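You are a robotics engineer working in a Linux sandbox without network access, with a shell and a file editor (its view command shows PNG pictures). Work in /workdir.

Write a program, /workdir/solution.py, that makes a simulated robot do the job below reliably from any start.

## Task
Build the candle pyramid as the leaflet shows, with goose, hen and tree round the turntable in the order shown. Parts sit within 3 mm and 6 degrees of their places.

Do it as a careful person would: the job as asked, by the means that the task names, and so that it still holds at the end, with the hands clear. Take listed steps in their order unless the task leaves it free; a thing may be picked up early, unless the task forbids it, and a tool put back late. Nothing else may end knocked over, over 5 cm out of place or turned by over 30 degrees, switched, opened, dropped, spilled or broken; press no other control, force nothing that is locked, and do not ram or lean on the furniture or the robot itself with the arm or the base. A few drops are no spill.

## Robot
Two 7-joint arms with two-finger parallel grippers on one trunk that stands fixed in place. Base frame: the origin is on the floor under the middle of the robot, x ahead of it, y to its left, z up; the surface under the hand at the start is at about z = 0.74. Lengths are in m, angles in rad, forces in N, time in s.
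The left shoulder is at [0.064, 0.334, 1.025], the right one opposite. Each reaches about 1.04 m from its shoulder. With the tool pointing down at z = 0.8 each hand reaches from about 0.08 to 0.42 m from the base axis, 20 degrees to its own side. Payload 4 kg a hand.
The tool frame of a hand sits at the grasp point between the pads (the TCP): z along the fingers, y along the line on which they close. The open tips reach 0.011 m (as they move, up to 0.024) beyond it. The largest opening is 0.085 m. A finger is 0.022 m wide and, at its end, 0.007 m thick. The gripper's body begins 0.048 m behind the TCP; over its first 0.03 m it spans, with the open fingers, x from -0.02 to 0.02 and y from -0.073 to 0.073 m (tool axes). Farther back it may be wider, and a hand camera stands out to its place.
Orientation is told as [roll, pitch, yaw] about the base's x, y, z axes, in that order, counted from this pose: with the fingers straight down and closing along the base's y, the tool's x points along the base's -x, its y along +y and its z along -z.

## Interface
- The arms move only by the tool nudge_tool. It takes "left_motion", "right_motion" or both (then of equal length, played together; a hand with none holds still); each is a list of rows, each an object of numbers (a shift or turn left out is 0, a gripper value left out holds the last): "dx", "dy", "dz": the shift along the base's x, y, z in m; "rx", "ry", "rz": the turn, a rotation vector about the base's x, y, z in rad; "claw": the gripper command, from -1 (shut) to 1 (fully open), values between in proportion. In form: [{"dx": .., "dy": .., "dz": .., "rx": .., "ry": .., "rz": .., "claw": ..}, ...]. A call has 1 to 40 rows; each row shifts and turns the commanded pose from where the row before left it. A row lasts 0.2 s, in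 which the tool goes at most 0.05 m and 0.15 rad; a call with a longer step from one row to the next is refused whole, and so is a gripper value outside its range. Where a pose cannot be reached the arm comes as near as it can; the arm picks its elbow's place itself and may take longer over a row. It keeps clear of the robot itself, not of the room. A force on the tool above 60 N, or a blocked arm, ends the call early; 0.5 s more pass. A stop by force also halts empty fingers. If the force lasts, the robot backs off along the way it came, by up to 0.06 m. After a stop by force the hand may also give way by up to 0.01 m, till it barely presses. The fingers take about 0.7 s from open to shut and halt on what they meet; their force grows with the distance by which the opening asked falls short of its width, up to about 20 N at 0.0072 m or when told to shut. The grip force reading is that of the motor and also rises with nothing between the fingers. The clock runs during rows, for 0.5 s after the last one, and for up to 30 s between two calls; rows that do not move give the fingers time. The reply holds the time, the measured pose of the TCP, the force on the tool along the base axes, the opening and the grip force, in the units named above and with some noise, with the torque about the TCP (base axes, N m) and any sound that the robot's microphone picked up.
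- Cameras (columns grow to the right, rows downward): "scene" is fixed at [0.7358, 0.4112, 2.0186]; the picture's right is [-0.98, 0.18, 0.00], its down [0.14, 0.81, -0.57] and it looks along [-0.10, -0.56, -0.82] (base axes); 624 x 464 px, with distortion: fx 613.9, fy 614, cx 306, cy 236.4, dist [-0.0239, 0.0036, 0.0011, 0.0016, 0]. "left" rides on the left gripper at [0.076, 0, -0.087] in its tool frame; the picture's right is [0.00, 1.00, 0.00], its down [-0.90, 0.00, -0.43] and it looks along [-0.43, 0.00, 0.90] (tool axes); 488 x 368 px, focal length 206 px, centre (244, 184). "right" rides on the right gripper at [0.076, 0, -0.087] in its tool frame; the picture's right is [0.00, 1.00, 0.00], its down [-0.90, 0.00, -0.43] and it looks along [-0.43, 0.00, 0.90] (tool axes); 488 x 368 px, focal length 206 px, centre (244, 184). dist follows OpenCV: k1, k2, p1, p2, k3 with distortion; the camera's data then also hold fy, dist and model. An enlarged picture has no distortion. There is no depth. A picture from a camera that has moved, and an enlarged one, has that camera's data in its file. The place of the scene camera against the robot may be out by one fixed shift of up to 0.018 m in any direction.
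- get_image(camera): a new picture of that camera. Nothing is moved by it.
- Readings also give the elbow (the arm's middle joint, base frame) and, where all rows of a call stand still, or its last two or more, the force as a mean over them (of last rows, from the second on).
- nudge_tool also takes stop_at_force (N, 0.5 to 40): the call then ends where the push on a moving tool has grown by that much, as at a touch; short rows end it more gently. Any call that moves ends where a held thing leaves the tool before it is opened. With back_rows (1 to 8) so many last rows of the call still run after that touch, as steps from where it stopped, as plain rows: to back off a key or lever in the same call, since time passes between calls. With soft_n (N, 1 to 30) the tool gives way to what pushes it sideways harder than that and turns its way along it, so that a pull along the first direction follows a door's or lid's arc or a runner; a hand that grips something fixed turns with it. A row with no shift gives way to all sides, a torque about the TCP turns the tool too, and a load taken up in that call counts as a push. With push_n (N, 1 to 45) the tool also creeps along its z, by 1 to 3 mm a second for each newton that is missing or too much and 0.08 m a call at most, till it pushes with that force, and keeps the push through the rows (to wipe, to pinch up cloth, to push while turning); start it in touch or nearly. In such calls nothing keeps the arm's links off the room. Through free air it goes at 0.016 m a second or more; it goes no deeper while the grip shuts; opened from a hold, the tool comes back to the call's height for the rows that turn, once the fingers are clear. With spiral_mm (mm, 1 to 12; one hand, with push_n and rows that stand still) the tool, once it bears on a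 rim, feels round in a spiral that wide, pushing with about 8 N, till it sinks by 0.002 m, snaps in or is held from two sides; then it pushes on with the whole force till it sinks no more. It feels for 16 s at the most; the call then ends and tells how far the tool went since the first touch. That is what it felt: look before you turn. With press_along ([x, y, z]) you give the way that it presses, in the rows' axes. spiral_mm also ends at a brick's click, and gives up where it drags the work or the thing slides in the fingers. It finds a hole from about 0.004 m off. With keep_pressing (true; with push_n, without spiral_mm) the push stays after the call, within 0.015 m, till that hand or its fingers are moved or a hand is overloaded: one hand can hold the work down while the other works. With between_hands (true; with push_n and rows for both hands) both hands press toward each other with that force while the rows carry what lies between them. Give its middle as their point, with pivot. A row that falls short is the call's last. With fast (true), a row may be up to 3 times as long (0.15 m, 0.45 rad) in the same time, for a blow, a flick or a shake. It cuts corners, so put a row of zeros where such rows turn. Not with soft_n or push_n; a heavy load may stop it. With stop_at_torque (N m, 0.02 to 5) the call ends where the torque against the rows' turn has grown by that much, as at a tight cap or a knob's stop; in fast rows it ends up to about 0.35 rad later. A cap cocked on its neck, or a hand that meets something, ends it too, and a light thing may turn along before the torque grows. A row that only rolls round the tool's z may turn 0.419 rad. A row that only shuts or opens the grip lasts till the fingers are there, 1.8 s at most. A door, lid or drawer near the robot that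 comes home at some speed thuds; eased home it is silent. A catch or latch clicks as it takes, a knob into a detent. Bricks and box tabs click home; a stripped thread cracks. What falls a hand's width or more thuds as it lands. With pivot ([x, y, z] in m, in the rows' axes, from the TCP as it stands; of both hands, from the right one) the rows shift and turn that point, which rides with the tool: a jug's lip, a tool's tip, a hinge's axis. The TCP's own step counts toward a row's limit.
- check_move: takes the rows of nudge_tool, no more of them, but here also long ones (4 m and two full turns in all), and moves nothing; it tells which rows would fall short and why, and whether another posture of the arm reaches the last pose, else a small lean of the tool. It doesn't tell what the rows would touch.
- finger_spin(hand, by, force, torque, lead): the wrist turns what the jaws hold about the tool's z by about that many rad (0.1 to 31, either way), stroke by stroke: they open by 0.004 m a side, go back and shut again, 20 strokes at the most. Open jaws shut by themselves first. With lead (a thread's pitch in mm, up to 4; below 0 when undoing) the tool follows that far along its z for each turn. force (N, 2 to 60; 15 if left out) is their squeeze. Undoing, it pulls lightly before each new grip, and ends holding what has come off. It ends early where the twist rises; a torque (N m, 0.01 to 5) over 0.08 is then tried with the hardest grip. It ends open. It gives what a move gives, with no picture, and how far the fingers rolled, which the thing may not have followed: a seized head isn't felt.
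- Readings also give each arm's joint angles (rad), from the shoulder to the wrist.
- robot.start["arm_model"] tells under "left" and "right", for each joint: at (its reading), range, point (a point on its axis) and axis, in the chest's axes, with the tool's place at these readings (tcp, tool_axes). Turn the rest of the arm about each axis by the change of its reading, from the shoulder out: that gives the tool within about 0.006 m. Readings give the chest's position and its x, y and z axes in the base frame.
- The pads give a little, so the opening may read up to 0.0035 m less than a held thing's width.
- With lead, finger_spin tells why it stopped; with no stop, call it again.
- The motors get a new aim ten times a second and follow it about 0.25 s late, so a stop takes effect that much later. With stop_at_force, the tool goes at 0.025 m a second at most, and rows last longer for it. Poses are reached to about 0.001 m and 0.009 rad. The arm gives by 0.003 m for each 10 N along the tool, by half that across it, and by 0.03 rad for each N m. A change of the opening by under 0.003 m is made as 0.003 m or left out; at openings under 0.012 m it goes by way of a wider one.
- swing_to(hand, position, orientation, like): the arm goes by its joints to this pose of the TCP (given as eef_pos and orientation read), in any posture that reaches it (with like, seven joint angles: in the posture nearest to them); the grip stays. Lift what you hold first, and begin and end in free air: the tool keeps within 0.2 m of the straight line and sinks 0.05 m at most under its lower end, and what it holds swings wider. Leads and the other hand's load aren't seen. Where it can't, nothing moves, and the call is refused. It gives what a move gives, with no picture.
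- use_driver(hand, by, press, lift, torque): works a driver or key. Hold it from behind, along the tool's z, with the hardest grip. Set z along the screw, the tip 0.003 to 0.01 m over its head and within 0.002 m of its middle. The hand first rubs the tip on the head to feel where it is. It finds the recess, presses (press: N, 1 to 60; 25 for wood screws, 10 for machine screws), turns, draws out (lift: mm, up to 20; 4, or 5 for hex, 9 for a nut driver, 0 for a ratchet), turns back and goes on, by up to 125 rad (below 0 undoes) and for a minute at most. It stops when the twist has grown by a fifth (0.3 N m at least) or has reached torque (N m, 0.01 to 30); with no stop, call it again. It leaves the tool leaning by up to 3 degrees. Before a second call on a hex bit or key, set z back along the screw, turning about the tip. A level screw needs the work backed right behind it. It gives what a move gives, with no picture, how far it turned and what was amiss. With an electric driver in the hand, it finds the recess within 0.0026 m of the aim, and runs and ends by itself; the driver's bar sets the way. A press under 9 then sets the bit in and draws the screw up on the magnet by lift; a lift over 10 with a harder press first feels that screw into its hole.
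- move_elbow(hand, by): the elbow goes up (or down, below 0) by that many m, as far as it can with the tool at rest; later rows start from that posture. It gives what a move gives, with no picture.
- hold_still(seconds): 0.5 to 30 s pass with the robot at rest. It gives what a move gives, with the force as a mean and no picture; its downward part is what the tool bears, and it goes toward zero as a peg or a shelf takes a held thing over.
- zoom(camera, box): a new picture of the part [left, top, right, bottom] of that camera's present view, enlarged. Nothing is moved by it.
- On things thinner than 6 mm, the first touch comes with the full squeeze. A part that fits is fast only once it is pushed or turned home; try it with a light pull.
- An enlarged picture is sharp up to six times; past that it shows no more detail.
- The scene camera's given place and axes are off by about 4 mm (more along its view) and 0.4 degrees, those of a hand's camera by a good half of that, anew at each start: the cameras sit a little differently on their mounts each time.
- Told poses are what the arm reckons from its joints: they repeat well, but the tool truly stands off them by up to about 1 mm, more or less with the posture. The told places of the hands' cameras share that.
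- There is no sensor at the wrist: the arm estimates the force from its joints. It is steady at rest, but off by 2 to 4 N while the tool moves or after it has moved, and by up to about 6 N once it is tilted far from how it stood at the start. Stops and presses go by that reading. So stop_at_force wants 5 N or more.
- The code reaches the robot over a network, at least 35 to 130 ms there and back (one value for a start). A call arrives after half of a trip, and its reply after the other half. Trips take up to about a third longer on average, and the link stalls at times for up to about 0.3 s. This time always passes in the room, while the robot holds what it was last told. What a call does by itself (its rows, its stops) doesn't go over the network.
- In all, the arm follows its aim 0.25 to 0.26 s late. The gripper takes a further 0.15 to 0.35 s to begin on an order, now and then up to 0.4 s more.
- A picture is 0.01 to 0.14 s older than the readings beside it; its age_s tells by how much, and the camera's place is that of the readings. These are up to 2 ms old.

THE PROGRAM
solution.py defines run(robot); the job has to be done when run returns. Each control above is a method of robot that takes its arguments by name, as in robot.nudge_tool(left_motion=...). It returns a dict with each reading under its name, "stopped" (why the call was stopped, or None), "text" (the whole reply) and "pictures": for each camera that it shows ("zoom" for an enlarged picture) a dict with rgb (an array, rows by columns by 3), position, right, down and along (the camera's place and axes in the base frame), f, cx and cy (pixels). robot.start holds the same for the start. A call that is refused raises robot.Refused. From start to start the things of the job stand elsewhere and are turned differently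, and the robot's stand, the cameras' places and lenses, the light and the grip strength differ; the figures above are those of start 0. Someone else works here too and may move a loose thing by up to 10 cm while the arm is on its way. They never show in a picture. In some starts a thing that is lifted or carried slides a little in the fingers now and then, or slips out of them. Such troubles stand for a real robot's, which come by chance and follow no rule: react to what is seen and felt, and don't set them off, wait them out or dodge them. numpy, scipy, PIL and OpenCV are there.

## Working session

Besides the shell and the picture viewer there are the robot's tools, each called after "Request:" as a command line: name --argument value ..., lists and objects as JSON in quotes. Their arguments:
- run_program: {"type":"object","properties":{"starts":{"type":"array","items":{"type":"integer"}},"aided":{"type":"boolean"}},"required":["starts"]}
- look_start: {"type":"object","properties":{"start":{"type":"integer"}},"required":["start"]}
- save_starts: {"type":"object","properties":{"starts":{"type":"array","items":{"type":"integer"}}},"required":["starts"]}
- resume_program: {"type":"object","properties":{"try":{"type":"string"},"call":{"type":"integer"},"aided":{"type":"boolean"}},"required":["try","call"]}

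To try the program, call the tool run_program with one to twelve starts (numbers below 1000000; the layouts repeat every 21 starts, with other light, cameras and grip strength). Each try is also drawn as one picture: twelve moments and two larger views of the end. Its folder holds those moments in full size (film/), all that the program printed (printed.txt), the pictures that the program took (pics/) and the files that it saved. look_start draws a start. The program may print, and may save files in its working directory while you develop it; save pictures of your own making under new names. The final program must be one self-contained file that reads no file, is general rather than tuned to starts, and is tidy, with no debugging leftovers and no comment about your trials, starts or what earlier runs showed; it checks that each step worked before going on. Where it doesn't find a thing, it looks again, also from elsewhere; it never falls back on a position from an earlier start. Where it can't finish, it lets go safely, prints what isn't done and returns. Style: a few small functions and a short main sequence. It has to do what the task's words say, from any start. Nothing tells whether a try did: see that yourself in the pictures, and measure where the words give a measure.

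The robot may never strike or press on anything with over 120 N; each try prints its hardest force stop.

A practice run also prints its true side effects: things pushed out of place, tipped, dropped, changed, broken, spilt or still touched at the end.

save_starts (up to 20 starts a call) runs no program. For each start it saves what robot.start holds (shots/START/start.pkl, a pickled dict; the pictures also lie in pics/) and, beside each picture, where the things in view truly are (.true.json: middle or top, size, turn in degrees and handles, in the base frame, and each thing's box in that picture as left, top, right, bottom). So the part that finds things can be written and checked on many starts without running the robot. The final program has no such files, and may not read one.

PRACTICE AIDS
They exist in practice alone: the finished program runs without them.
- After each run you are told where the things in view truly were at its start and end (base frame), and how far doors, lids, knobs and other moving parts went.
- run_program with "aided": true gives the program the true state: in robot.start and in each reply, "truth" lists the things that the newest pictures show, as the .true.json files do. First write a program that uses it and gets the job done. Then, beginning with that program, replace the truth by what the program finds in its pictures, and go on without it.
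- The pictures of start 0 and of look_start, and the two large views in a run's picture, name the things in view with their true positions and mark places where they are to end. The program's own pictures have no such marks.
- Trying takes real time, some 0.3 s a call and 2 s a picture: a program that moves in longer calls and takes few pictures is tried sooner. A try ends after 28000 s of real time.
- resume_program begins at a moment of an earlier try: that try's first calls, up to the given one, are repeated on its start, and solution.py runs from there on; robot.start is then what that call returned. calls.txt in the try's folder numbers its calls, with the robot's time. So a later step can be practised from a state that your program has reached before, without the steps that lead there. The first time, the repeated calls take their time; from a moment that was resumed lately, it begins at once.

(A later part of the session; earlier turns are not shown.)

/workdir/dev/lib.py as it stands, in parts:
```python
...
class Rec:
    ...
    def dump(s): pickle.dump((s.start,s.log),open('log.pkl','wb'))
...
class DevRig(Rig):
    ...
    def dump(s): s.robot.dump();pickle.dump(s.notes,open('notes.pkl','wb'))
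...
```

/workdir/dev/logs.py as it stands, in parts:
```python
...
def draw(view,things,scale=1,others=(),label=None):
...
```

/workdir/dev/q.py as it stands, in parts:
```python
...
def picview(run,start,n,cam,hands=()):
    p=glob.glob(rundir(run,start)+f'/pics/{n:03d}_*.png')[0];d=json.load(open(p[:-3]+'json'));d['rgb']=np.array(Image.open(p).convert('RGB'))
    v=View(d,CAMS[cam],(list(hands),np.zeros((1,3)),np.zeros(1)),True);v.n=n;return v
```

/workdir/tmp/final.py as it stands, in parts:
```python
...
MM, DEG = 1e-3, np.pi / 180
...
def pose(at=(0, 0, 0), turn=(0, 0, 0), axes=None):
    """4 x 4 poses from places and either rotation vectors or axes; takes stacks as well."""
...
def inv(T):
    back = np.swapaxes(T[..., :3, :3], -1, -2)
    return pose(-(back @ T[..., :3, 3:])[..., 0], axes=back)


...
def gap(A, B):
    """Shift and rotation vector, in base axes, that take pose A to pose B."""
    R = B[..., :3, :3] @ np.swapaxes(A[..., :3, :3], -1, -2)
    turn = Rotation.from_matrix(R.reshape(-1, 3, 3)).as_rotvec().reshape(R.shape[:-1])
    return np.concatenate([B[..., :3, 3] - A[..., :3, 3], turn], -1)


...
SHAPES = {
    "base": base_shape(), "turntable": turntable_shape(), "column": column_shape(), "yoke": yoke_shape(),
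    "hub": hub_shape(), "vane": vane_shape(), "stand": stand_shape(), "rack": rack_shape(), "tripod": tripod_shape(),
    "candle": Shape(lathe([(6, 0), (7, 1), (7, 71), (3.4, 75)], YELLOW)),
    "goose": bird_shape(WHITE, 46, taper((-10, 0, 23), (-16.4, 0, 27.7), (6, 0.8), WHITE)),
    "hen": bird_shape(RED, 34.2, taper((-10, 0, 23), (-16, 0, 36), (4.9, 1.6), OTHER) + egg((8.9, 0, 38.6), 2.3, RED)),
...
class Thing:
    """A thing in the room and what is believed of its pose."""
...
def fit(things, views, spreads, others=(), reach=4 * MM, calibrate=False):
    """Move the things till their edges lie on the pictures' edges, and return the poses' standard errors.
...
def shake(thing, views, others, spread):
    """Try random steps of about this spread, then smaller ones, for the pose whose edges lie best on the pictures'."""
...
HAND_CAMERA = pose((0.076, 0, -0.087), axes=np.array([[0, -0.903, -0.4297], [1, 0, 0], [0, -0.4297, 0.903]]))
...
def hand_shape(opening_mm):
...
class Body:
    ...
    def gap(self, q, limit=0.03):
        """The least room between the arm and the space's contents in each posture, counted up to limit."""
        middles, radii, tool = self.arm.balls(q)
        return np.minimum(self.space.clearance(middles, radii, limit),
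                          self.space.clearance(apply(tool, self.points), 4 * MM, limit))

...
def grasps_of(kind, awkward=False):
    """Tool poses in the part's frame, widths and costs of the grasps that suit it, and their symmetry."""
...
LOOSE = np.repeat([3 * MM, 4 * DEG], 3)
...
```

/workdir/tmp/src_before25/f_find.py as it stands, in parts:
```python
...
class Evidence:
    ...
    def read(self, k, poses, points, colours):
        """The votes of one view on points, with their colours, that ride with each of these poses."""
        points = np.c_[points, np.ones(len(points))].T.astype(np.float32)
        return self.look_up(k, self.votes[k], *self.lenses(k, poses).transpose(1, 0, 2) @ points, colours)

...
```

View /workdir/runs/026_start112/film.png

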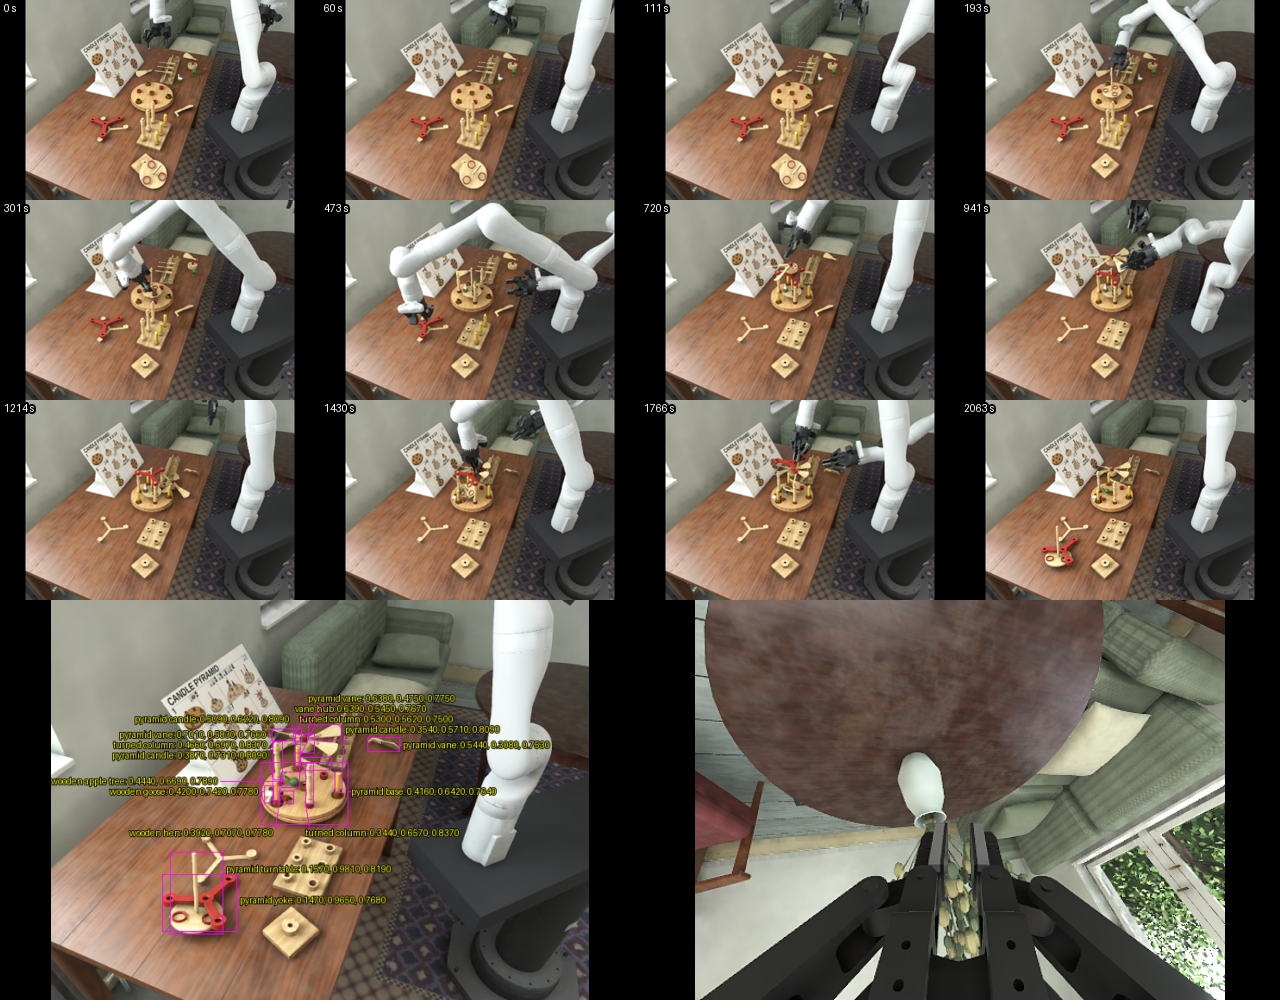

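```bash
cd /workdir; ls runs/026_start112 | head -20; ls runs/026_start112/pics | wc -l; cat runs/026_start112/printed.txt; cat dev/p.py dev/q.py; wc -l runs/026_start112/calls.txt; ls runs/026_start112/pics | grep png | tr '\n' ' ' | cut -c1-200
```

```text
calls.txt
film
film.png
pics
printed.txt
solution.py
1084
Setback: the vane is not seen where it should be.
Setback: no way was found to bring a hub to its place.
Setback: the hub slipped out of the left hand.
Setback: the yoke is not seen where it should be.
Setback: the yoke is not seen where it should be.
Setback: no way was found for the left arm.
Not done: turntable, goose, hen, tree, column, yoke, hub, vane
"""montage of a try's own pictures: python3 dev/p.py run start n,n,n [columns]"""
import sys,glob,cv2,numpy as np
d=f'/workdir/runs/{int(sys.argv[1]):03d}_start{sys.argv[2]}/pics/';ims=[];C=int(sys.argv[4]) if len(sys.argv)>4 else 3
for n in sys.argv[3].split(','):
    im=cv2.resize(cv2.imread(glob.glob(d+f'{int(n):03d}_*.png')[0]),(1464//C,1104//C),interpolation=cv2.INTER_AREA);cv2.putText(im,n,(3,16),0,.6,(0,255,0),2);ims.append(im)
while len(ims)%C: ims.append(ims[0]*0)
cv2.imwrite('/workdir/tmp/v.png',np.vstack([np.hstack(ims[i:i+C]) for i in range(0,len(ims),C)]))
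exec(open('/workdir/dev/logs.py').read())
import json
from PIL import Image
CAMS={'left':Camera('left',.003,.3*DEG),'right':Camera('right',.003,.3*DEG),'scene':Camera('scene',.012,.5*DEG)}
def picview(run,start,n,cam,hands=()):
    p=glob.glob(rundir(run,start)+f'/pics/{n:03d}_*.png')[0];d=json.load(open(p[:-3]+'json'));d['rgb']=np.array(Image.open(p).convert('RGB'))
    v=View(d,CAMS[cam],(list(hands),np.zeros((1,3)),np.zeros(1)),True);v.n=n;return v
1132 runs/026_start112/calls.txt
000_left.png 000_right.png 000_scene.png 003_zoom.png 004_zoom.png 005_zoom.png 006_zoom.png 009_zoom.png 010_zoom.png 014_zoom.png 015_zoom.png 021_zoom.png 022_zoom.png 028_zoom.png 029_zoom.png 033
```

```bash
cd /workdir && awk '$2>=900 && $2<=1230' runs/026_start112/calls.txt | awk '{printf "%s:%s:%s ", $1,$2,substr($4,1,2)} END {print ""}' | fold -w 220; ls runs/026_start112/pics | grep png | awk -F_ '$1>=640 && $1<=850 {printf "%s ",$1}'; echo; cat runs/026_start112/pics/$(ls runs/026_start112/pics | grep json | sed -n 300p)
```

```text
631:903.7:sw 632:905.4:sw 633:919.8:zo 634:919.9:zo 635:920.0:zo 636:920.1:zo 637:920.2:zo 638:920.3:zo 639:925.1:sw 640:925.1:zo 641:927.7:sw 642:927.8:zo 643:930.6:sw 644:930.7:zo 645:940.6:sw 646:940.7:zo 647:948.4:sw
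 648:948.5:zo 649:952.1:sw 650:952.1:zo 651:964.1:zo 652:968.2:sw 653:968.2:zo 654:968.3:zo 655:970.9:sw 656:970.9:zo 657:971.0:zo 658:971.1:zo 659:974.0:sw 660:974.0:zo 661:974.1:zo 662:979.1:sw 663:979.1:zo 664:979.2:z
o 665:982.1:sw 666:982.2:zo 667:982.3:zo 668:982.3:zo 669:1004.5:zo 670:1008.2:sw 671:1008.5:zo 672:1012.0:sw 673:1012.1:zo 674:1015.8:sw 675:1015.9:zo 676:1041.9:zo 677:1049.4:sw 678:1049.4:zo 679:1052.6:sw 680:1052.9:z
o 681:1056.8:sw 682:1056.9:zo 683:1057.0:zo 684:1087.0:zo 685:1095.5:sw 686:1098.1:sw 687:1101.8:sw 688:1104.3:sw 689:1107.4:nu 690:1108.6:nu 691:1109.6:nu 692:1110.5:nu 693:1111.6:sw 694:1115.4:sw 695:1118.1:sw 696:1118
.2:zo 697:1118.3:zo 698:1118.5:zo 699:1118.5:zo 700:1118.6:zo 701:1118.7:zo 702:1122.3:sw 703:1122.4:zo 704:1126.2:sw 705:1126.3:zo 706:1129.7:sw 707:1131.9:sw 708:1134.7:sw 709:1134.8:zo 710:1139.1:sw 711:1139.2:zo 712:
1143.5:sw 713:1143.6:zo 714:1151.4:sw 715:1151.5:zo 716:1156.0:sw 717:1156.1:zo 718:1158.0:sw 719:1163.7:sw 720:1163.7:zo 721:1167.6:sw 722:1169.5:sw 723:1169.6:zo 724:1172.0:sw 725:1172.1:zo 726:1188.1:zo 727:1192.1:sw 
728:1192.2:zo 729:1195.1:sw 730:1198.3:sw 731:1198.4:zo 732:1200.8:sw 733:1204.1:sw 734:1208.5:sw 735:1208.7:zo 736:1213.7:sw 737:1217.0:sw 738:1217.2:zo 739:1221.0:sw 740:1221.1:zo 
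644 645 655 656 657 670 671 674 675 680 681 684 685 686 687 688 689 691 693 695 698 700 702 703 705 706 708 709 710 712 713 715 716 718 719 720 721 724 726 728 729 731 733 735 736 737 752 753 754 755 756 757 759 761 765 767 769 772 774 777 780 782 783 785 788 792 796 798 801 802 812 813 814 815 816 817 818 820 821 824 825 828 829 832 833 836 837 839 840 842 844 847 849 
{"position": [0.3991, 0.3241, 0.8853], "right": [0.8865, -0.0377, -0.4611], "down": [-0.3795, -0.6294, -0.678], "along": [-0.2648, 0.7761, -0.5723], "f": 704.7, "cx": -123.8, "cy": 628.1, "age_s": 0.031}
```

```bash
cd /workdir && awk '$2>=740 && $2<=921' runs/026_start112/calls.txt | awk '{printf "%s:%s:%s ", $1,$2,substr($4,1,2)} END {print ""}' | fold -w 220; ls runs/026_start112/pics | grep png | awk -F_ '$1>=500 && $1<=700 {printf "%s ",$1}'; echo; ls runs/026_start112/pics | grep png | tail -3; ls runs/026_start112/pics | grep -c png; grep -c zoom runs/026_start112/calls.txt; head -12 runs/026_start112/calls.txt; ls runs/026_start112/film
```

```text
529:740.5:sw 530:744.6:sw 531:747.1:sw 532:751.0:sw 533:751.1:zo 534:751.2:zo 535:751.3:zo 536:753.6:nu 537:753.7:zo 538:753.8:zo 539:753.8:zo 540:757.5:nu 541:757.6:zo 542:757.6:zo 543:757.7:zo 544:759.3:nu 545:760.3:nu
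 546:761.3:nu 547:761.4:zo 548:761.5:zo 549:761.5:zo 550:765.3:nu 551:768.9:sw 552:769.0:zo 553:769.0:zo 554:770.2:nu 555:771.8:nu 556:773.0:nu 557:775.3:nu 558:776.6:nu 559:778.2:sw 560:781.8:sw 561:784.7:sw 562:789.1:s
w 563:789.2:zo 564:789.2:zo 565:789.3:zo 566:790.5:nu 567:792.1:nu 568:793.2:nu 569:795.4:nu 570:796.4:nu 571:797.3:nu 572:801.9:sw 573:805.2:sw 574:806.7:sw 575:807.0:zo 576:807.0:zo 577:807.1:zo 578:811.2:nu 579:811.3:
zo 580:811.4:zo 581:811.5:zo 582:816.7:nu 583:816.8:zo 584:816.9:zo 585:817.0:zo 586:820.4:nu 587:821.4:nu 588:822.5:nu 589:822.6:zo 590:822.7:zo 591:822.8:zo 592:826.9:nu 593:831.1:sw 594:836.4:sw 595:837.8:sw 596:837.9
:zo 597:838.0:zo 598:839.1:nu 599:840.6:nu 600:842.0:nu 601:844.2:nu 602:846.1:nu 603:850.2:sw 604:852.9:sw 605:855.9:sw 606:856.0:zo 607:856.0:zo 608:856.1:zo 609:857.3:nu 610:858.9:nu 611:860.1:nu 612:861.2:nu 613:862.
2:nu 614:863.2:nu 615:867.5:sw 616:872.5:sw 617:875.0:sw 618:877.4:sw 619:878.7:sw 620:879.1:zo 621:879.2:zo 622:885.0:sw 623:886.1:sw 624:886.5:zo 625:886.5:zo 626:890.6:nu 627:892.2:sw 628:893.4:sw 629:893.7:zo 630:893
.8:zo 631:903.7:sw 632:905.4:sw 633:919.8:zo 634:919.9:zo 635:920.0:zo 636:920.1:zo 637:920.2:zo 638:920.3:zo 
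500 507 508 509 511 512 513 515 516 517 521 522 523 529 530 536 537 543 544 545 547 548 549 551 552 553 557 558 559 566 567 572 573 579 580 581 583 584 585 587 588 590 594 595 596 599 600 610 611 612 623 624 625 627 628 629 631 632 633 637 638 639 644 645 655 656 657 670 671 674 675 680 681 684 685 686 687 688 689 691 693 695 698 700 
994_zoom.png
995_zoom.png
996_zoom.png
542
539
1 2.7 s swing_to
2 4.3 s swing_to
3 4.3 s zoom
4 4.4 s zoom
5 4.5 s zoom
6 6.3 s zoom
7 9.8 s swing_to
8 9.8 s zoom
9 9.9 s zoom
10 13.1 s swing_to
11 15.4 s swing_to
12 15.5 s zoom
00_0s.png
01_60s.png
02_111s.png
03_193s.png
04_301s.png
05_473s.png
06_720s.png
07_941s.png
08_1214s.png
09_1430s.png
10_1766s.png
11_2063s.png
```

```bash
cd /workdir && cat > dev/pz.py <<'E'
"""montage of a try's pictures by call number: python3 dev/pz.py run start call,call [columns]"""
import sys,glob,cv2,numpy as np
d=f'/workdir/runs/{int(sys.argv[1]):03d}_start{sys.argv[2]}/';C=int(sys.argv[4]) if len(sys.argv)>4 else 3
calls=[int(l.split()[0]) for l in open(d+'calls.txt') if 'zoom' in l]
pics=dict(zip(calls,sorted(glob.glob(d+'pics/*_zoom.png'),key=lambda p:int(p.split('/')[-1].split('_')[0]))))
ims=[]
for n in map(int,sys.argv[3].split(',')):
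    im=cv2.resize(cv2.imread(pics[n]),(1464//C,1104//C),interpolation=cv2.INTER_AREA);cv2.putText(im,f'{n} p{pics[n].split("/")[-1][:-9]}',(3,16),0,.6,(0,255,0),2);ims.append(im)
while len(ims)%C: ims.append(ims[0]*0)
cv2.imwrite('/workdir/tmp/v.png',np.vstack([np.hstack(ims[i:i+C]) for i in range(0,len(ims),C)]))
E
python3 dev/pz.py 26 112 589,590,591,596,597,606,607,608,620,621,624,625,629,630,633,634 4
```

```text
(no output)
```

View /workdir/tmp/v.png

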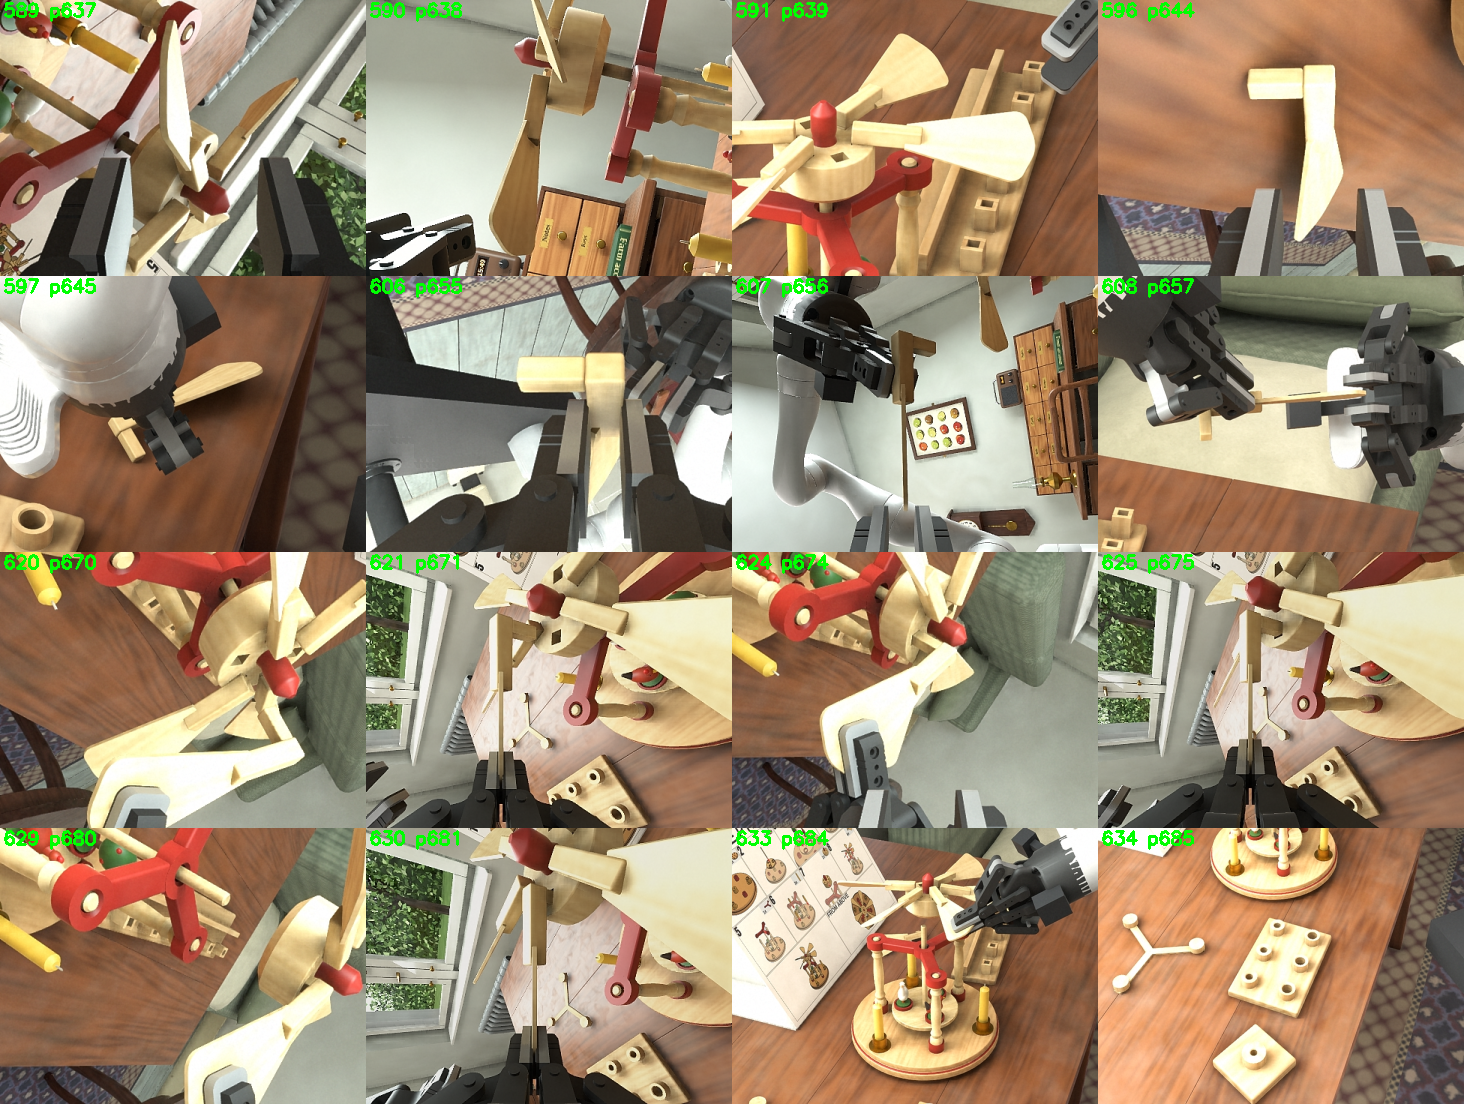

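```bash
cd /workdir && for n in 670 671 674 675 680 681; do cat runs/026_start112/pics/${n}_zoom.json; echo; done; python3 dev/pz.py 26 112 620,621,624,625 2
```

```text
{"position": [0.2037, 0.8031, 1.0556], "right": [0.7015, 0.5394, 0.4659], "down": [-0.2571, -0.4181, 0.8712], "along": [0.6648, -0.7309, -0.1545], "f": 676.5, "cx": 329.7, "cy": 341.5, "age_s": 0.044}
{"position": [0.3483, 0.5332, 1.0552], "right": [0.0384, -0.5264, -0.8494], "down": [-0.988, -0.1473, 0.0466], "along": [-0.1497, 0.8374, -0.5257], "f": 267.6, "cx": 181.4, "cy": 238.5, "age_s": 0.046}
{"position": [0.203, 0.8027, 1.0541], "right": [0.5691, 0.1766, 0.8031], "down": [-0.5825, -0.6029, 0.5453], "along": [0.5804, -0.7781, -0.2403], "f": 530.5, "cx": 256.2, "cy": 261.9, "age_s": 0.028}
{"position": [0.3499, 0.534, 1.0364], "right": [0.0326, -0.5401, -0.8409], "down": [-0.9904, -0.1305, 0.0455], "along": [-0.1343, 0.8314, -0.5392], "f": 250.8, "cx": 204.3, "cy": 223.5, "age_s": 0.045}
{"position": [0.203, 0.8025, 1.0543], "right": [0.5691, 0.1764, 0.8032], "down": [-0.5826, -0.6029, 0.5451], "along": [0.5803, -0.7781, -0.2403], "f": 619.2, "cx": 310.1, "cy": 304.1, "age_s": 0.023}
{"position": [0.349, 0.5323, 1.0656], "right": [0.0315, -0.5214, -0.8528], "down": [-0.9913, -0.125, 0.0397], "along": [-0.1273, 0.8441, -0.5208], "f": 265.1, "cx": 225.9, "cy": 236.3, "age_s": 0.039}
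```

View /workdir/tmp/v.png

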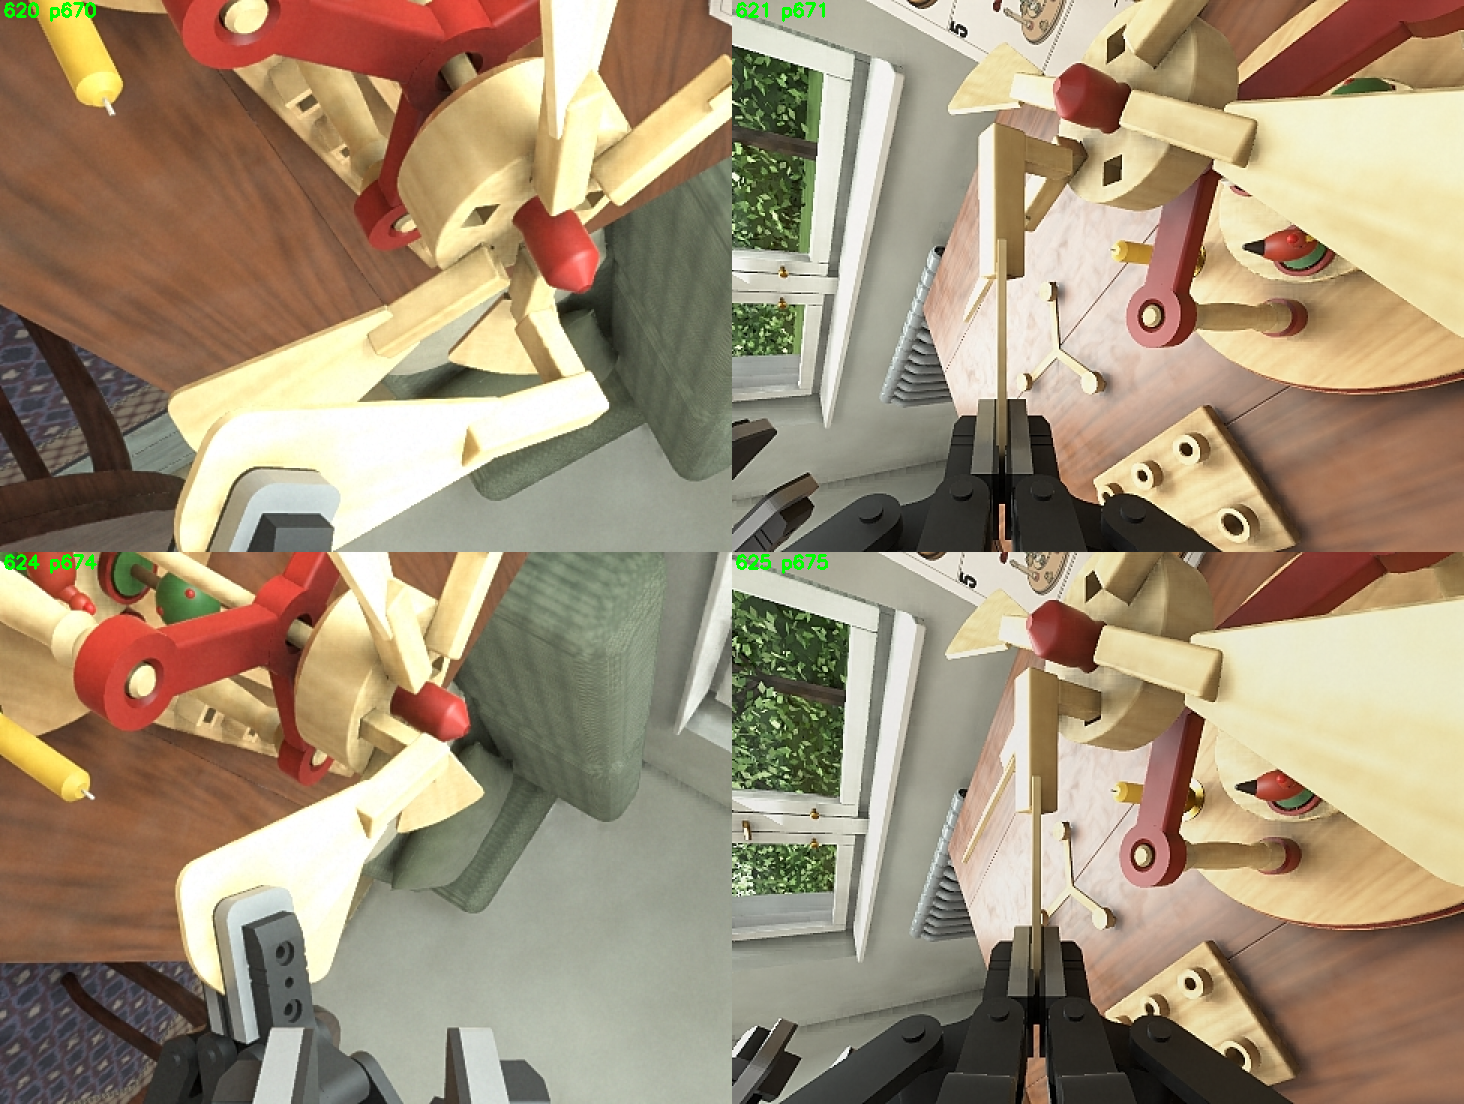

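```bash
cd /workdir && export OPENBLAS_NUM_THREADS=1 && sed -n 1,60p dev/logs.py && sed -n '/^def follow_rotor/,/^def [a-z_]*(rig, [a-z]*):/p' src/l_survey.py | head -60 && cat src/e_fit.py
```

```text
exec(open('/workdir/dev/lib.py').read())
def rundir(n,start=None):
    g=sorted(glob.glob('/workdir/runs/*' if n is None else f'/workdir/runs/{int(n):03d}_start{"*" if start is None else start}'));return g[-1]
def readlog(n,start=None): return pickle.load(open(rundir(n,start)+'/log.pkl','rb'))
def logviews(n,start=None):
    st,log=readlog(n,start);arms=[Arm(st,s) for s in('left','right')];cams={a.side:a.camera for a in arms};cams['scene']=Camera('scene',.012,.5*DEG);V=[]
    for i,(name,k,r,tag,dt) in enumerate(log):
        if 'left_eef_pos' in r:
            for a in arms: a.read(r)
        if name=='zoom' and 'pictures' in r:
            v=View(r['pictures']['zoom'],cams[k['camera']],body_of(arms),np.ptp(k['box'])<min(r['pictures']['zoom']['rgb'].shape[1],488)-1 or any(k['box'][:2]));v.tag=tag;v.n=len(V);v.call=i+1;v.truth=r.get('truth');v.tools={a.side:(a.T,a.q,a.opening) for a in arms};V.append(v)
    return V,arms,st
def draw(view,things,scale=1,others=(),label=None):
    im=cv2.resize(view.rgb,None,fx=scale,fy=scale,interpolation=cv2.INTER_CUBIC if scale>1 else cv2.INTER_AREA)
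    for t in things:
        e=contour(t,view,list(things)+list(others),500)
        if not len(e): continue
        px,n,_=edge_normals(view,apply(t.T,e[:,:3]),e[:,3:]@t.T[:3,:3].T)
        off,st=find_edges(view,px,n,4)
        ok=((abs(off)<1)&(st>0)).any(1)
        for p,o in zip(px,ok): cv2.circle(im,tuple(np.round(((p+.5)*scale-.5)*16).astype(int)),11,(0,255,255) if o else (0,0,255),-1,cv2.LINE_AA,4)
    if label is not None: cv2.putText(im,str(label),(3,14),0,.5,(0,255,0),1)
    return im
def mk(shape,T):
    SHAPES['x']=shape;return Thing('x',T)
def rig_at(n,start,call,V=None):
    """a DevRig with the beliefs of the last note up to this call"""
    st,log=readlog(n,start);N=pickle.load(open(rundir(n,start)+'/notes.pkl','rb'))
    note=[m for m in N if int(m['line'].split()[0])<=call][-1];rig=DevRig(Fake(st));rig.out=sys.stdout
    restore(rig,note)
    r=[r for _,_,r,_,_ in log[:call] if 'left_eef_pos' in r][-1]
    for a in rig.arms: a.read(r);rig.robot.arms[a.side].read(r)
    for v in V or (): v.camera={c.name:c for c in [a.camera for a in rig.arms]+[rig.scene]}[v.camera.name]
    return rig
def follow_rotor(rig, rotor, views):
    (follow_hub if rotor.kind == "hub" else follow_turntable)(rig, rotor, views)


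def recheck(rig, thing, views):
    """Fit a doubted thing to close pictures. If it is in plain sight and they do not show it, it is forgotten."""
    views, seat, kept = views_of(thing, views), thing.seat, kept_in(rig, thing)
    hidden = sum(match(thing, views, rig.things)) < 0.6
    if not hidden and locate(rig, thing, views, LOOSE if thing.kind in FITS else FLAT) and (seat or thing.match > SURE - 0.04):
        if seat and not within(gap(seat.rest(thing.T), thing.T), 7, 15):
            for rider in rig.riders(thing):
                rig.forget(rider)
            thing.seat = None
    elif thing.kind == "base":
        follow_base(rig, views)
    elif not hidden:
        rig.forget(thing)
    for part in kept:
        if thing not in rig.things or part not in kept_in(rig, thing):
            rig.forget(part)


def puzzling(rig, thing):


# ---------------------------------------------------------------- fitting shapes to pictures

class Thing:
    """A thing in the room and what is believed of its pose."""

    def __init__(self, kind, T, seat=None):
        self.kind, self.shape, self.T = kind, SHAPES[kind], np.array(T)
        self.match, self.mismatch, self.score = 0.0, 0.0, 0.0
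        self.seat, self.failures, self.cramped = seat, 0, None
        self.faith = np.inf     # by how much the pictures favour this pose over its likeness turned end for end


def twist_rows(points, pull, origin):
    return np.c_[pull, np.cross(points - origin, pull)]


def fit(things, views, spreads, others=(), reach=4 * MM, calibrate=False):
    """Move the things till their edges lie on the pictures' edges, and return the poses' standard errors.

    A spread tells how far a pose may be out (three shifts, three turns, base axes). Where several
    views are given each may slip a little, and with calibrate their cameras are corrected too.
    """
    cameras = list(dict.fromkeys(v.camera for v in views)) if calibrate else []
    slipping = views if len(views) > 1 else []
    items = list(things) + cameras + slipping
    column = {id(item): slice(6 * k, 6 * k + 6) for k, item in enumerate(items)}
    slips = [VIEW_SLIP * (0.4 if calibrate else 1)] * len(slipping)
    prior = np.concatenate(list(spreads) + [c.spread for c in cameras] + slips) ** -2.0
    total, information = np.zeros(len(prior)), np.diag(prior)
    for view in views:
        view.slip = np.eye(4)
    for stage in np.geomspace(reach, 0.7 * MM, 2 + max(1, int(2 * np.log2(reach / MM)))):
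        rows, offsets, strengths, scales = [], [], [], []
        for thing, view in itertools.product(things, views):
            edges = contour(thing, view, list(things) + list(others), 150 if stage > 1.5 * MM else 300)
            if len(edges) < 5:
                continue
            points = apply(thing.T, edges[:, :3])
            pixels, normals, pull = edge_normals(view, points, edges[:, 3:] @ thing.T[:3, :3].T)
            span = max(3.0, stage * np.median(norm(pull)))
            J, eye = np.zeros((len(points), len(prior))), view.T
            J[:, column[id(thing)]] = twist_rows(points, pull, thing.T[:3, 3])
            if slipping:
                J[:, column[id(view)]] = -twist_rows(points, pull, eye[:3, 3])
            if calibrate:
                J[:, column[id(view.camera)]] = -twist_rows(points, pull, eye[:3, 3]) @ np.kron(np.eye(2), eye[:3, :3])
            offset, strength = find_edges(view, pixels, normals, span)
            rows.append(J), offsets.append(offset), strengths.append(strength), scales.append(np.full(len(J), span))
        if not rows:
            break
        J, offsets, strengths, scales = map(np.concatenate, (rows, offsets, strengths, scales))
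        step, information = robust_step(J, offsets, strengths, scales, prior, total)
        total += step
        for thing in things:
            thing.T = moved(thing.T, step[column[id(thing)]])
        for view in slipping:
            view.slip = moved(view.T, step[column[id(view)]]) @ inv(view.T) @ view.slip
        for camera in cameras:
            camera.fix = camera.fix @ moved(np.eye(4), step[column[id(camera)]])
    for thing in things:
        thing.match, thing.mismatch = match(thing, views, list(things) + list(others))
    for view in views:
        view.slip = np.eye(4)
    return np.sqrt(np.diag(np.linalg.inv(information)))[:6 * len(things)].reshape(-1, 6)


def robust_step(J, offsets, strengths, scales, prior, total):
    """Least squares in which each point follows its likeliest edge and strays count for little."""
    step = np.zeros(len(prior))
    trust = strengths / (strengths + 3 * EDGE_FLOOR)
    for width in (0.6, 0.5, 0.4, 0.3, 0.25, 0.2):
        errors = (offsets - (J @ step)[:, None]) / (width * scales[:, None])
        weights = trust / (1 + errors ** 2) ** 2
        pick = np.arange(len(J)), weights.argmax(1)
        weight = weights[pick] / (2 * width * scales) ** 2
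        information = (J.T * weight) @ J + np.diag(prior)
        step = np.linalg.solve(information, J.T @ (weight * offsets[pick]) - prior * total)
    return step, information


def match(thing, views, others=(), slack=0.35 * MM):
    """The shares of a thing's visible edges that the pictures bear out and belie; both are low if few are seen."""
    hits = [np.zeros(0, bool)]
    for view in views:
        edges = contour(thing, view, others)
        if len(edges):
            pixels, normals, pull = edge_normals(view, apply(thing.T, edges[:, :3]), edges[:, 3:] @ thing.T[:3, :3].T)
            span = max(1.0, slack * np.median(norm(pull)))
            offsets, strengths = find_edges(view, pixels, normals, 3 * span)
            hits.append(((abs(offsets) < span) & (strengths > 1.5 * EDGE_FLOOR)).any(1))
    hits = np.concatenate(hits)
    return hits.sum() / (len(hits) + 12), (~hits).sum() / (len(hits) + 12)
```

```bash
cd /workdir && export OPENBLAS_NUM_THREADS=1 && sed -n '/^def follow_hub/,/^def follow_rotor/p' src/l_survey.py && sed -n '/^def shake/,/^def /p' src/f_find.py && cat > dev/k20.py <<'E'
exec(open('/workdir/dev/q.py').read())
def hv(n,cam):
    v=picview(26,112,n,cam);T=v.told@inv(HAND_CAMERA);return v,T
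(L,TL),(R,TR)=hv(670,'left'),hv(671,'right')
(L2,TL2),(R2,TR2)=hv(674,'left'),hv(675,'right')
print(TR.round(3),gap(TR,TR2))
tools,widths,costs,_=grasps_of('vane')
best=[]
for t in tools[widths<.004]:
    T=TR@inv(t)
    if T[2,2]<.9: continue
    th=Thing('vane',T);fit([th],[L,R],[LOOSE]);best.append((th.match,th,T))
best.sort(key=lambda b:-b[0])
for m,th,T in best[:4]: print(round(m,2),T[:3,3].round(4),th.T[:3,3].round(4),(gap(T,th.T)*[1e3,1e3,1e3,57,57,57]).round(1))
vane=best[0][1]
hb=[]
for yaw in range(0,60,6):
    h=Thing('hub',pose((.416,.642,.74+.031+.1483),Z*yaw*DEG));fit([h],[L,R],[LOOSE],[vane]);hb.append((h.match,h))
hub=max(hb,key=lambda b:b[0])[1];print(hub.match,hub.T.round(4));print((inv(hub.T)@vane.T).round(4))
pickle.dump((vane.T,hub.T,best[0][2]),open('/workdir/tmp/k20.pkl','wb'))
v2=Thing('vane',TR2@inv(TR)@vane.T);h2=Thing('hub',hub.T);fit([v2,h2],[L2,R2],[LOOSE,LOOSE]);print(v2.match,h2.match,(inv(h2.T)@v2.T).round(4))
cv2.imwrite('/workdir/tmp/v.png',np.vstack([np.hstack([draw(v,ts,1.4) for v in vs]) for vs,ts in(((L,R),[vane,hub]),((L2,R2),[v2,h2]))])[:,:,::-1])
E
python3 dev/k20.py
```

```text
def follow_hub(rig, hub, views):
    """Find the hub again after it may have spun by any angle: first its holes, then which of them have a vane."""
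    follow_spin(rig, hub, views)
    if (vanes := rig.riders(hub)) and locate(rig, hub, views, PLAY["hub"]):
        turns, others = about(hub.T, np.arange(6) * 60 * DEG), [t for t in rig.things if t not in vanes]
        six = [Thing("vane", T) for T in turns @ vanes[0].seat.rest(vanes[0].T)]
        taken = np.array([np.argmin([norm((vane.T - t.T)[:3, 3]) for t in six]) for vane in vanes])
        for trial in six:
            fit([trial], views, [0.7 * LOOSE], others + [t for t in six if t is not trial])
        seen = np.array([trial.match - trial.mismatch for trial in six])
        turn = max(range(6), key=lambda k: seen[(taken + k) % 6].sum() - 0.3 * bool(k))
        rig.note("vanes", hub, seen.round(2), taken, turn)
        rig.place(hub, turns[turn] @ hub.T)


def follow_rotor(rig, rotor, views):
def shake(thing, views, others, spread):
    """Try random steps of about this spread, then smaller ones, for the pose whose edges lie best on the pictures'."""
    middle = pose(thing.shape.skin[:, :3].mean(0))
    for size in (1, 0.7, 0.5, 0.3):
        outlines = [(view, contour(thing, view, others, 35)) for view in views]
        for _ in range(4):
            steps = CHANCE.normal(size=(100, 6)) * size * spread * (CHANCE.random((100, 6)) < 0.6)
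            poses = np.vstack([[thing.T], moved(thing.T @ middle, steps) @ inv(middle)])
            votes = sum(edge_votes(view, poses, edges, max(1, 2 * MM * size * view.f / view.project(thing.T[:3, 3])[1]))
                        for view, edges in outlines if len(edges))
            thing.T = poses[np.argmax(votes)]


def best_spin(thing, views):
[[ 0.956  0.038  0.289  0.301]
 [-0.227 -0.526  0.819  0.622]
 [ 0.184 -0.849 -0.495  0.998]
 [ 0.     0.     0.     1.   ]] [ 0.0032  0.0007 -0.0203 -0.0156 -0.0034 -0.0163]
0.56 [0.3935 0.6416 0.9851] [0.3918 0.6418 0.9847] [-1.7  0.2 -0.4  0.5  0.3  0.1]
0.39 [0.3554 0.6549 0.9751] [0.3551 0.6546 0.9747] [-0.3 -0.3 -0.4 -1.2  0.5 -0.2]
0.37 [0.3857 0.6666 0.9692] [0.3852 0.6656 0.9697] [-0.4 -1.   0.5 -0.4  0.6 -0. ]
0.35 [0.3515 0.6082 1.0039] [0.3513 0.6084 1.0038] [-0.2  0.3 -0.1 -0.6  0.5 -0.4]
0.6638176638176638 [[ 0.9971 -0.0757 -0.0006  0.4146]
 [ 0.0757  0.9971  0.0005  0.6439]
 [ 0.0006 -0.0006  1.      0.918 ]
 [ 0.      0.      0.      1.    ]]
[[-1.     -0.006   0.0015 -0.0228]
 [ 0.0059 -0.9999 -0.0117 -0.0005]
 [ 0.0016 -0.0117  0.9999  0.0667]
 [ 0.      0.      0.      1.    ]]
0.7142857142857143 0.6292682926829268 [[-1.      0.0047  0.0078 -0.0199]
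 [-0.0046 -0.9998  0.02   -0.0003]
 [ 0.0079  0.02    0.9998  0.0465]
 [ 0.      0.      0.      1.    ]]
```

View /workdir/tmp/v.png

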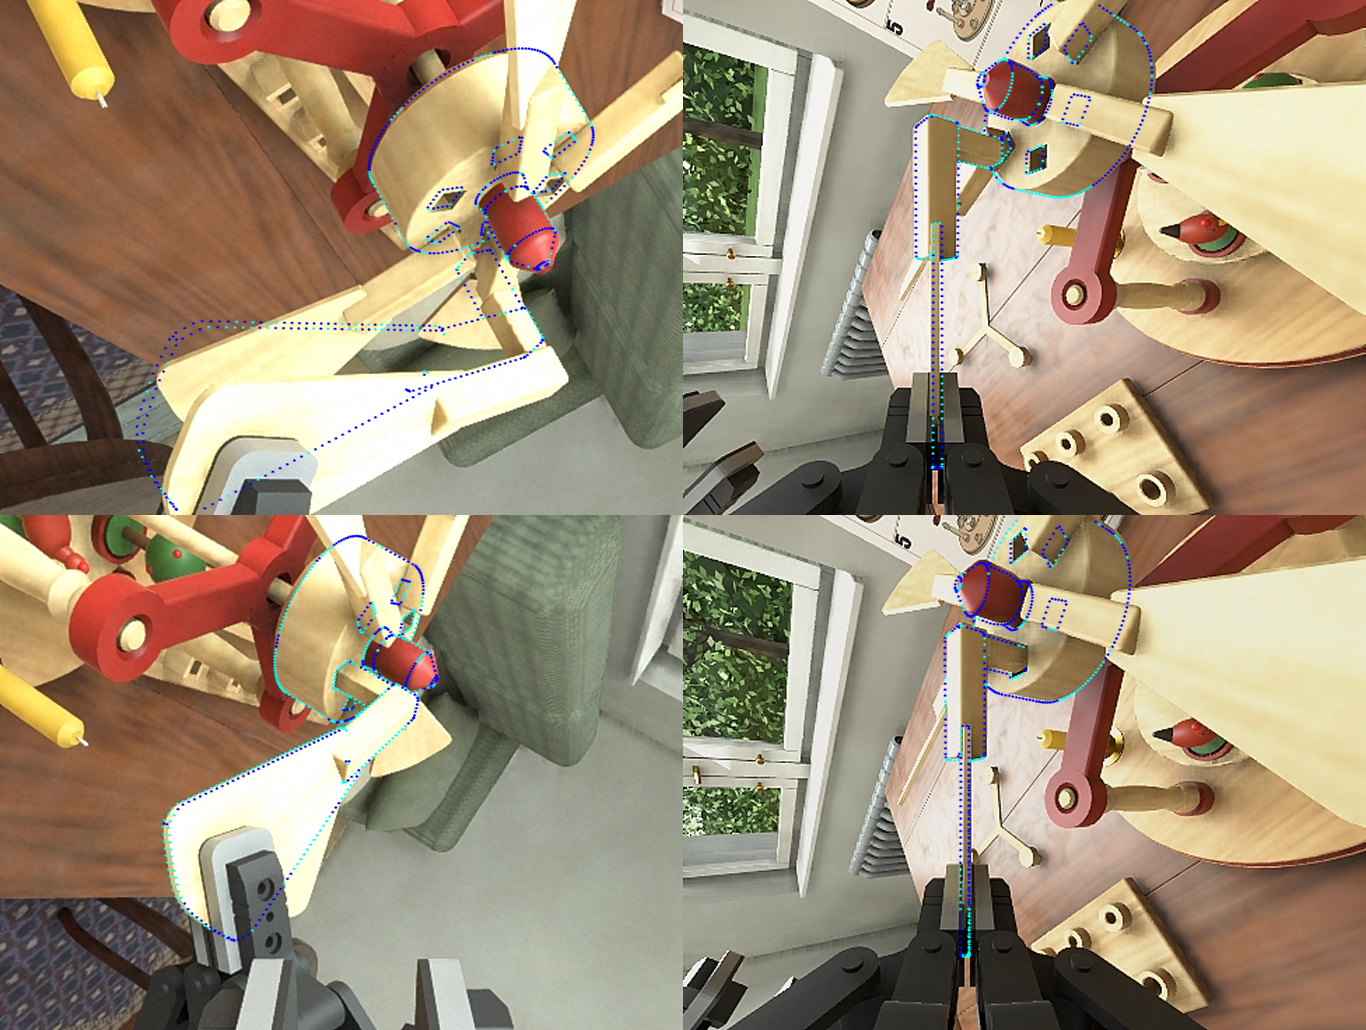

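```bash
cd /workdir && export OPENBLAS_NUM_THREADS=1 && cat >> dev/k20.py <<'E'
SHAPES['hand']=hand_shape(2)
grip=inv(TR2)@v2.T
print('grip',grip.round(4))
for name,vs,T in (('first',[R],TR),('second',[R2],TR2)):
    t=Thing('vane',T@grip);fit([t],vs,[LOOSE]);print(name,t.match,(gap(T@grip,t.T)*[1e3,1e3,1e3,57,57,57]).round(1))
t=Thing('vane',pose((0,0,.015))@TR@grip);shake(t,[L],[],2*LOOSE);fit([t],[L],[LOOSE]);print('L only',t.match,(gap(TR@grip,t.T)*[1e3,1e3,1e3,57,57,57]).round(1))
cv2.imwrite('/workdir/tmp/v.png',np.hstack([draw(L,[Thing('hand',TR),Thing('vane',TR@grip)],1.5),draw(L2,[Thing('hand',TR2),Thing('vane',TR2@grip)],1.5)])[:,:,::-1])
E
python3 dev/k20.py | tail -8
```

```text
 [ 0.      0.      0.      1.    ]]
grip [[-0.9327  0.3075  0.1888  0.0792]
 [ 0.0011  0.5257 -0.8507  0.0029]
 [-0.3609 -0.7933 -0.4906  0.0498]
 [ 0.      0.      0.      1.    ]]
first 0.8502415458937198 [ 0.5 -1.4 -0.1  0.6 -0.2 -0.7]
second 0.7971014492753623 [ 0.5 -1.3 -0.1  0.8 -0.2 -0.6]
L only 0.793859649122807 [ 0.6 -0.1 12.2 -0.1 -0.5  0.2]
```

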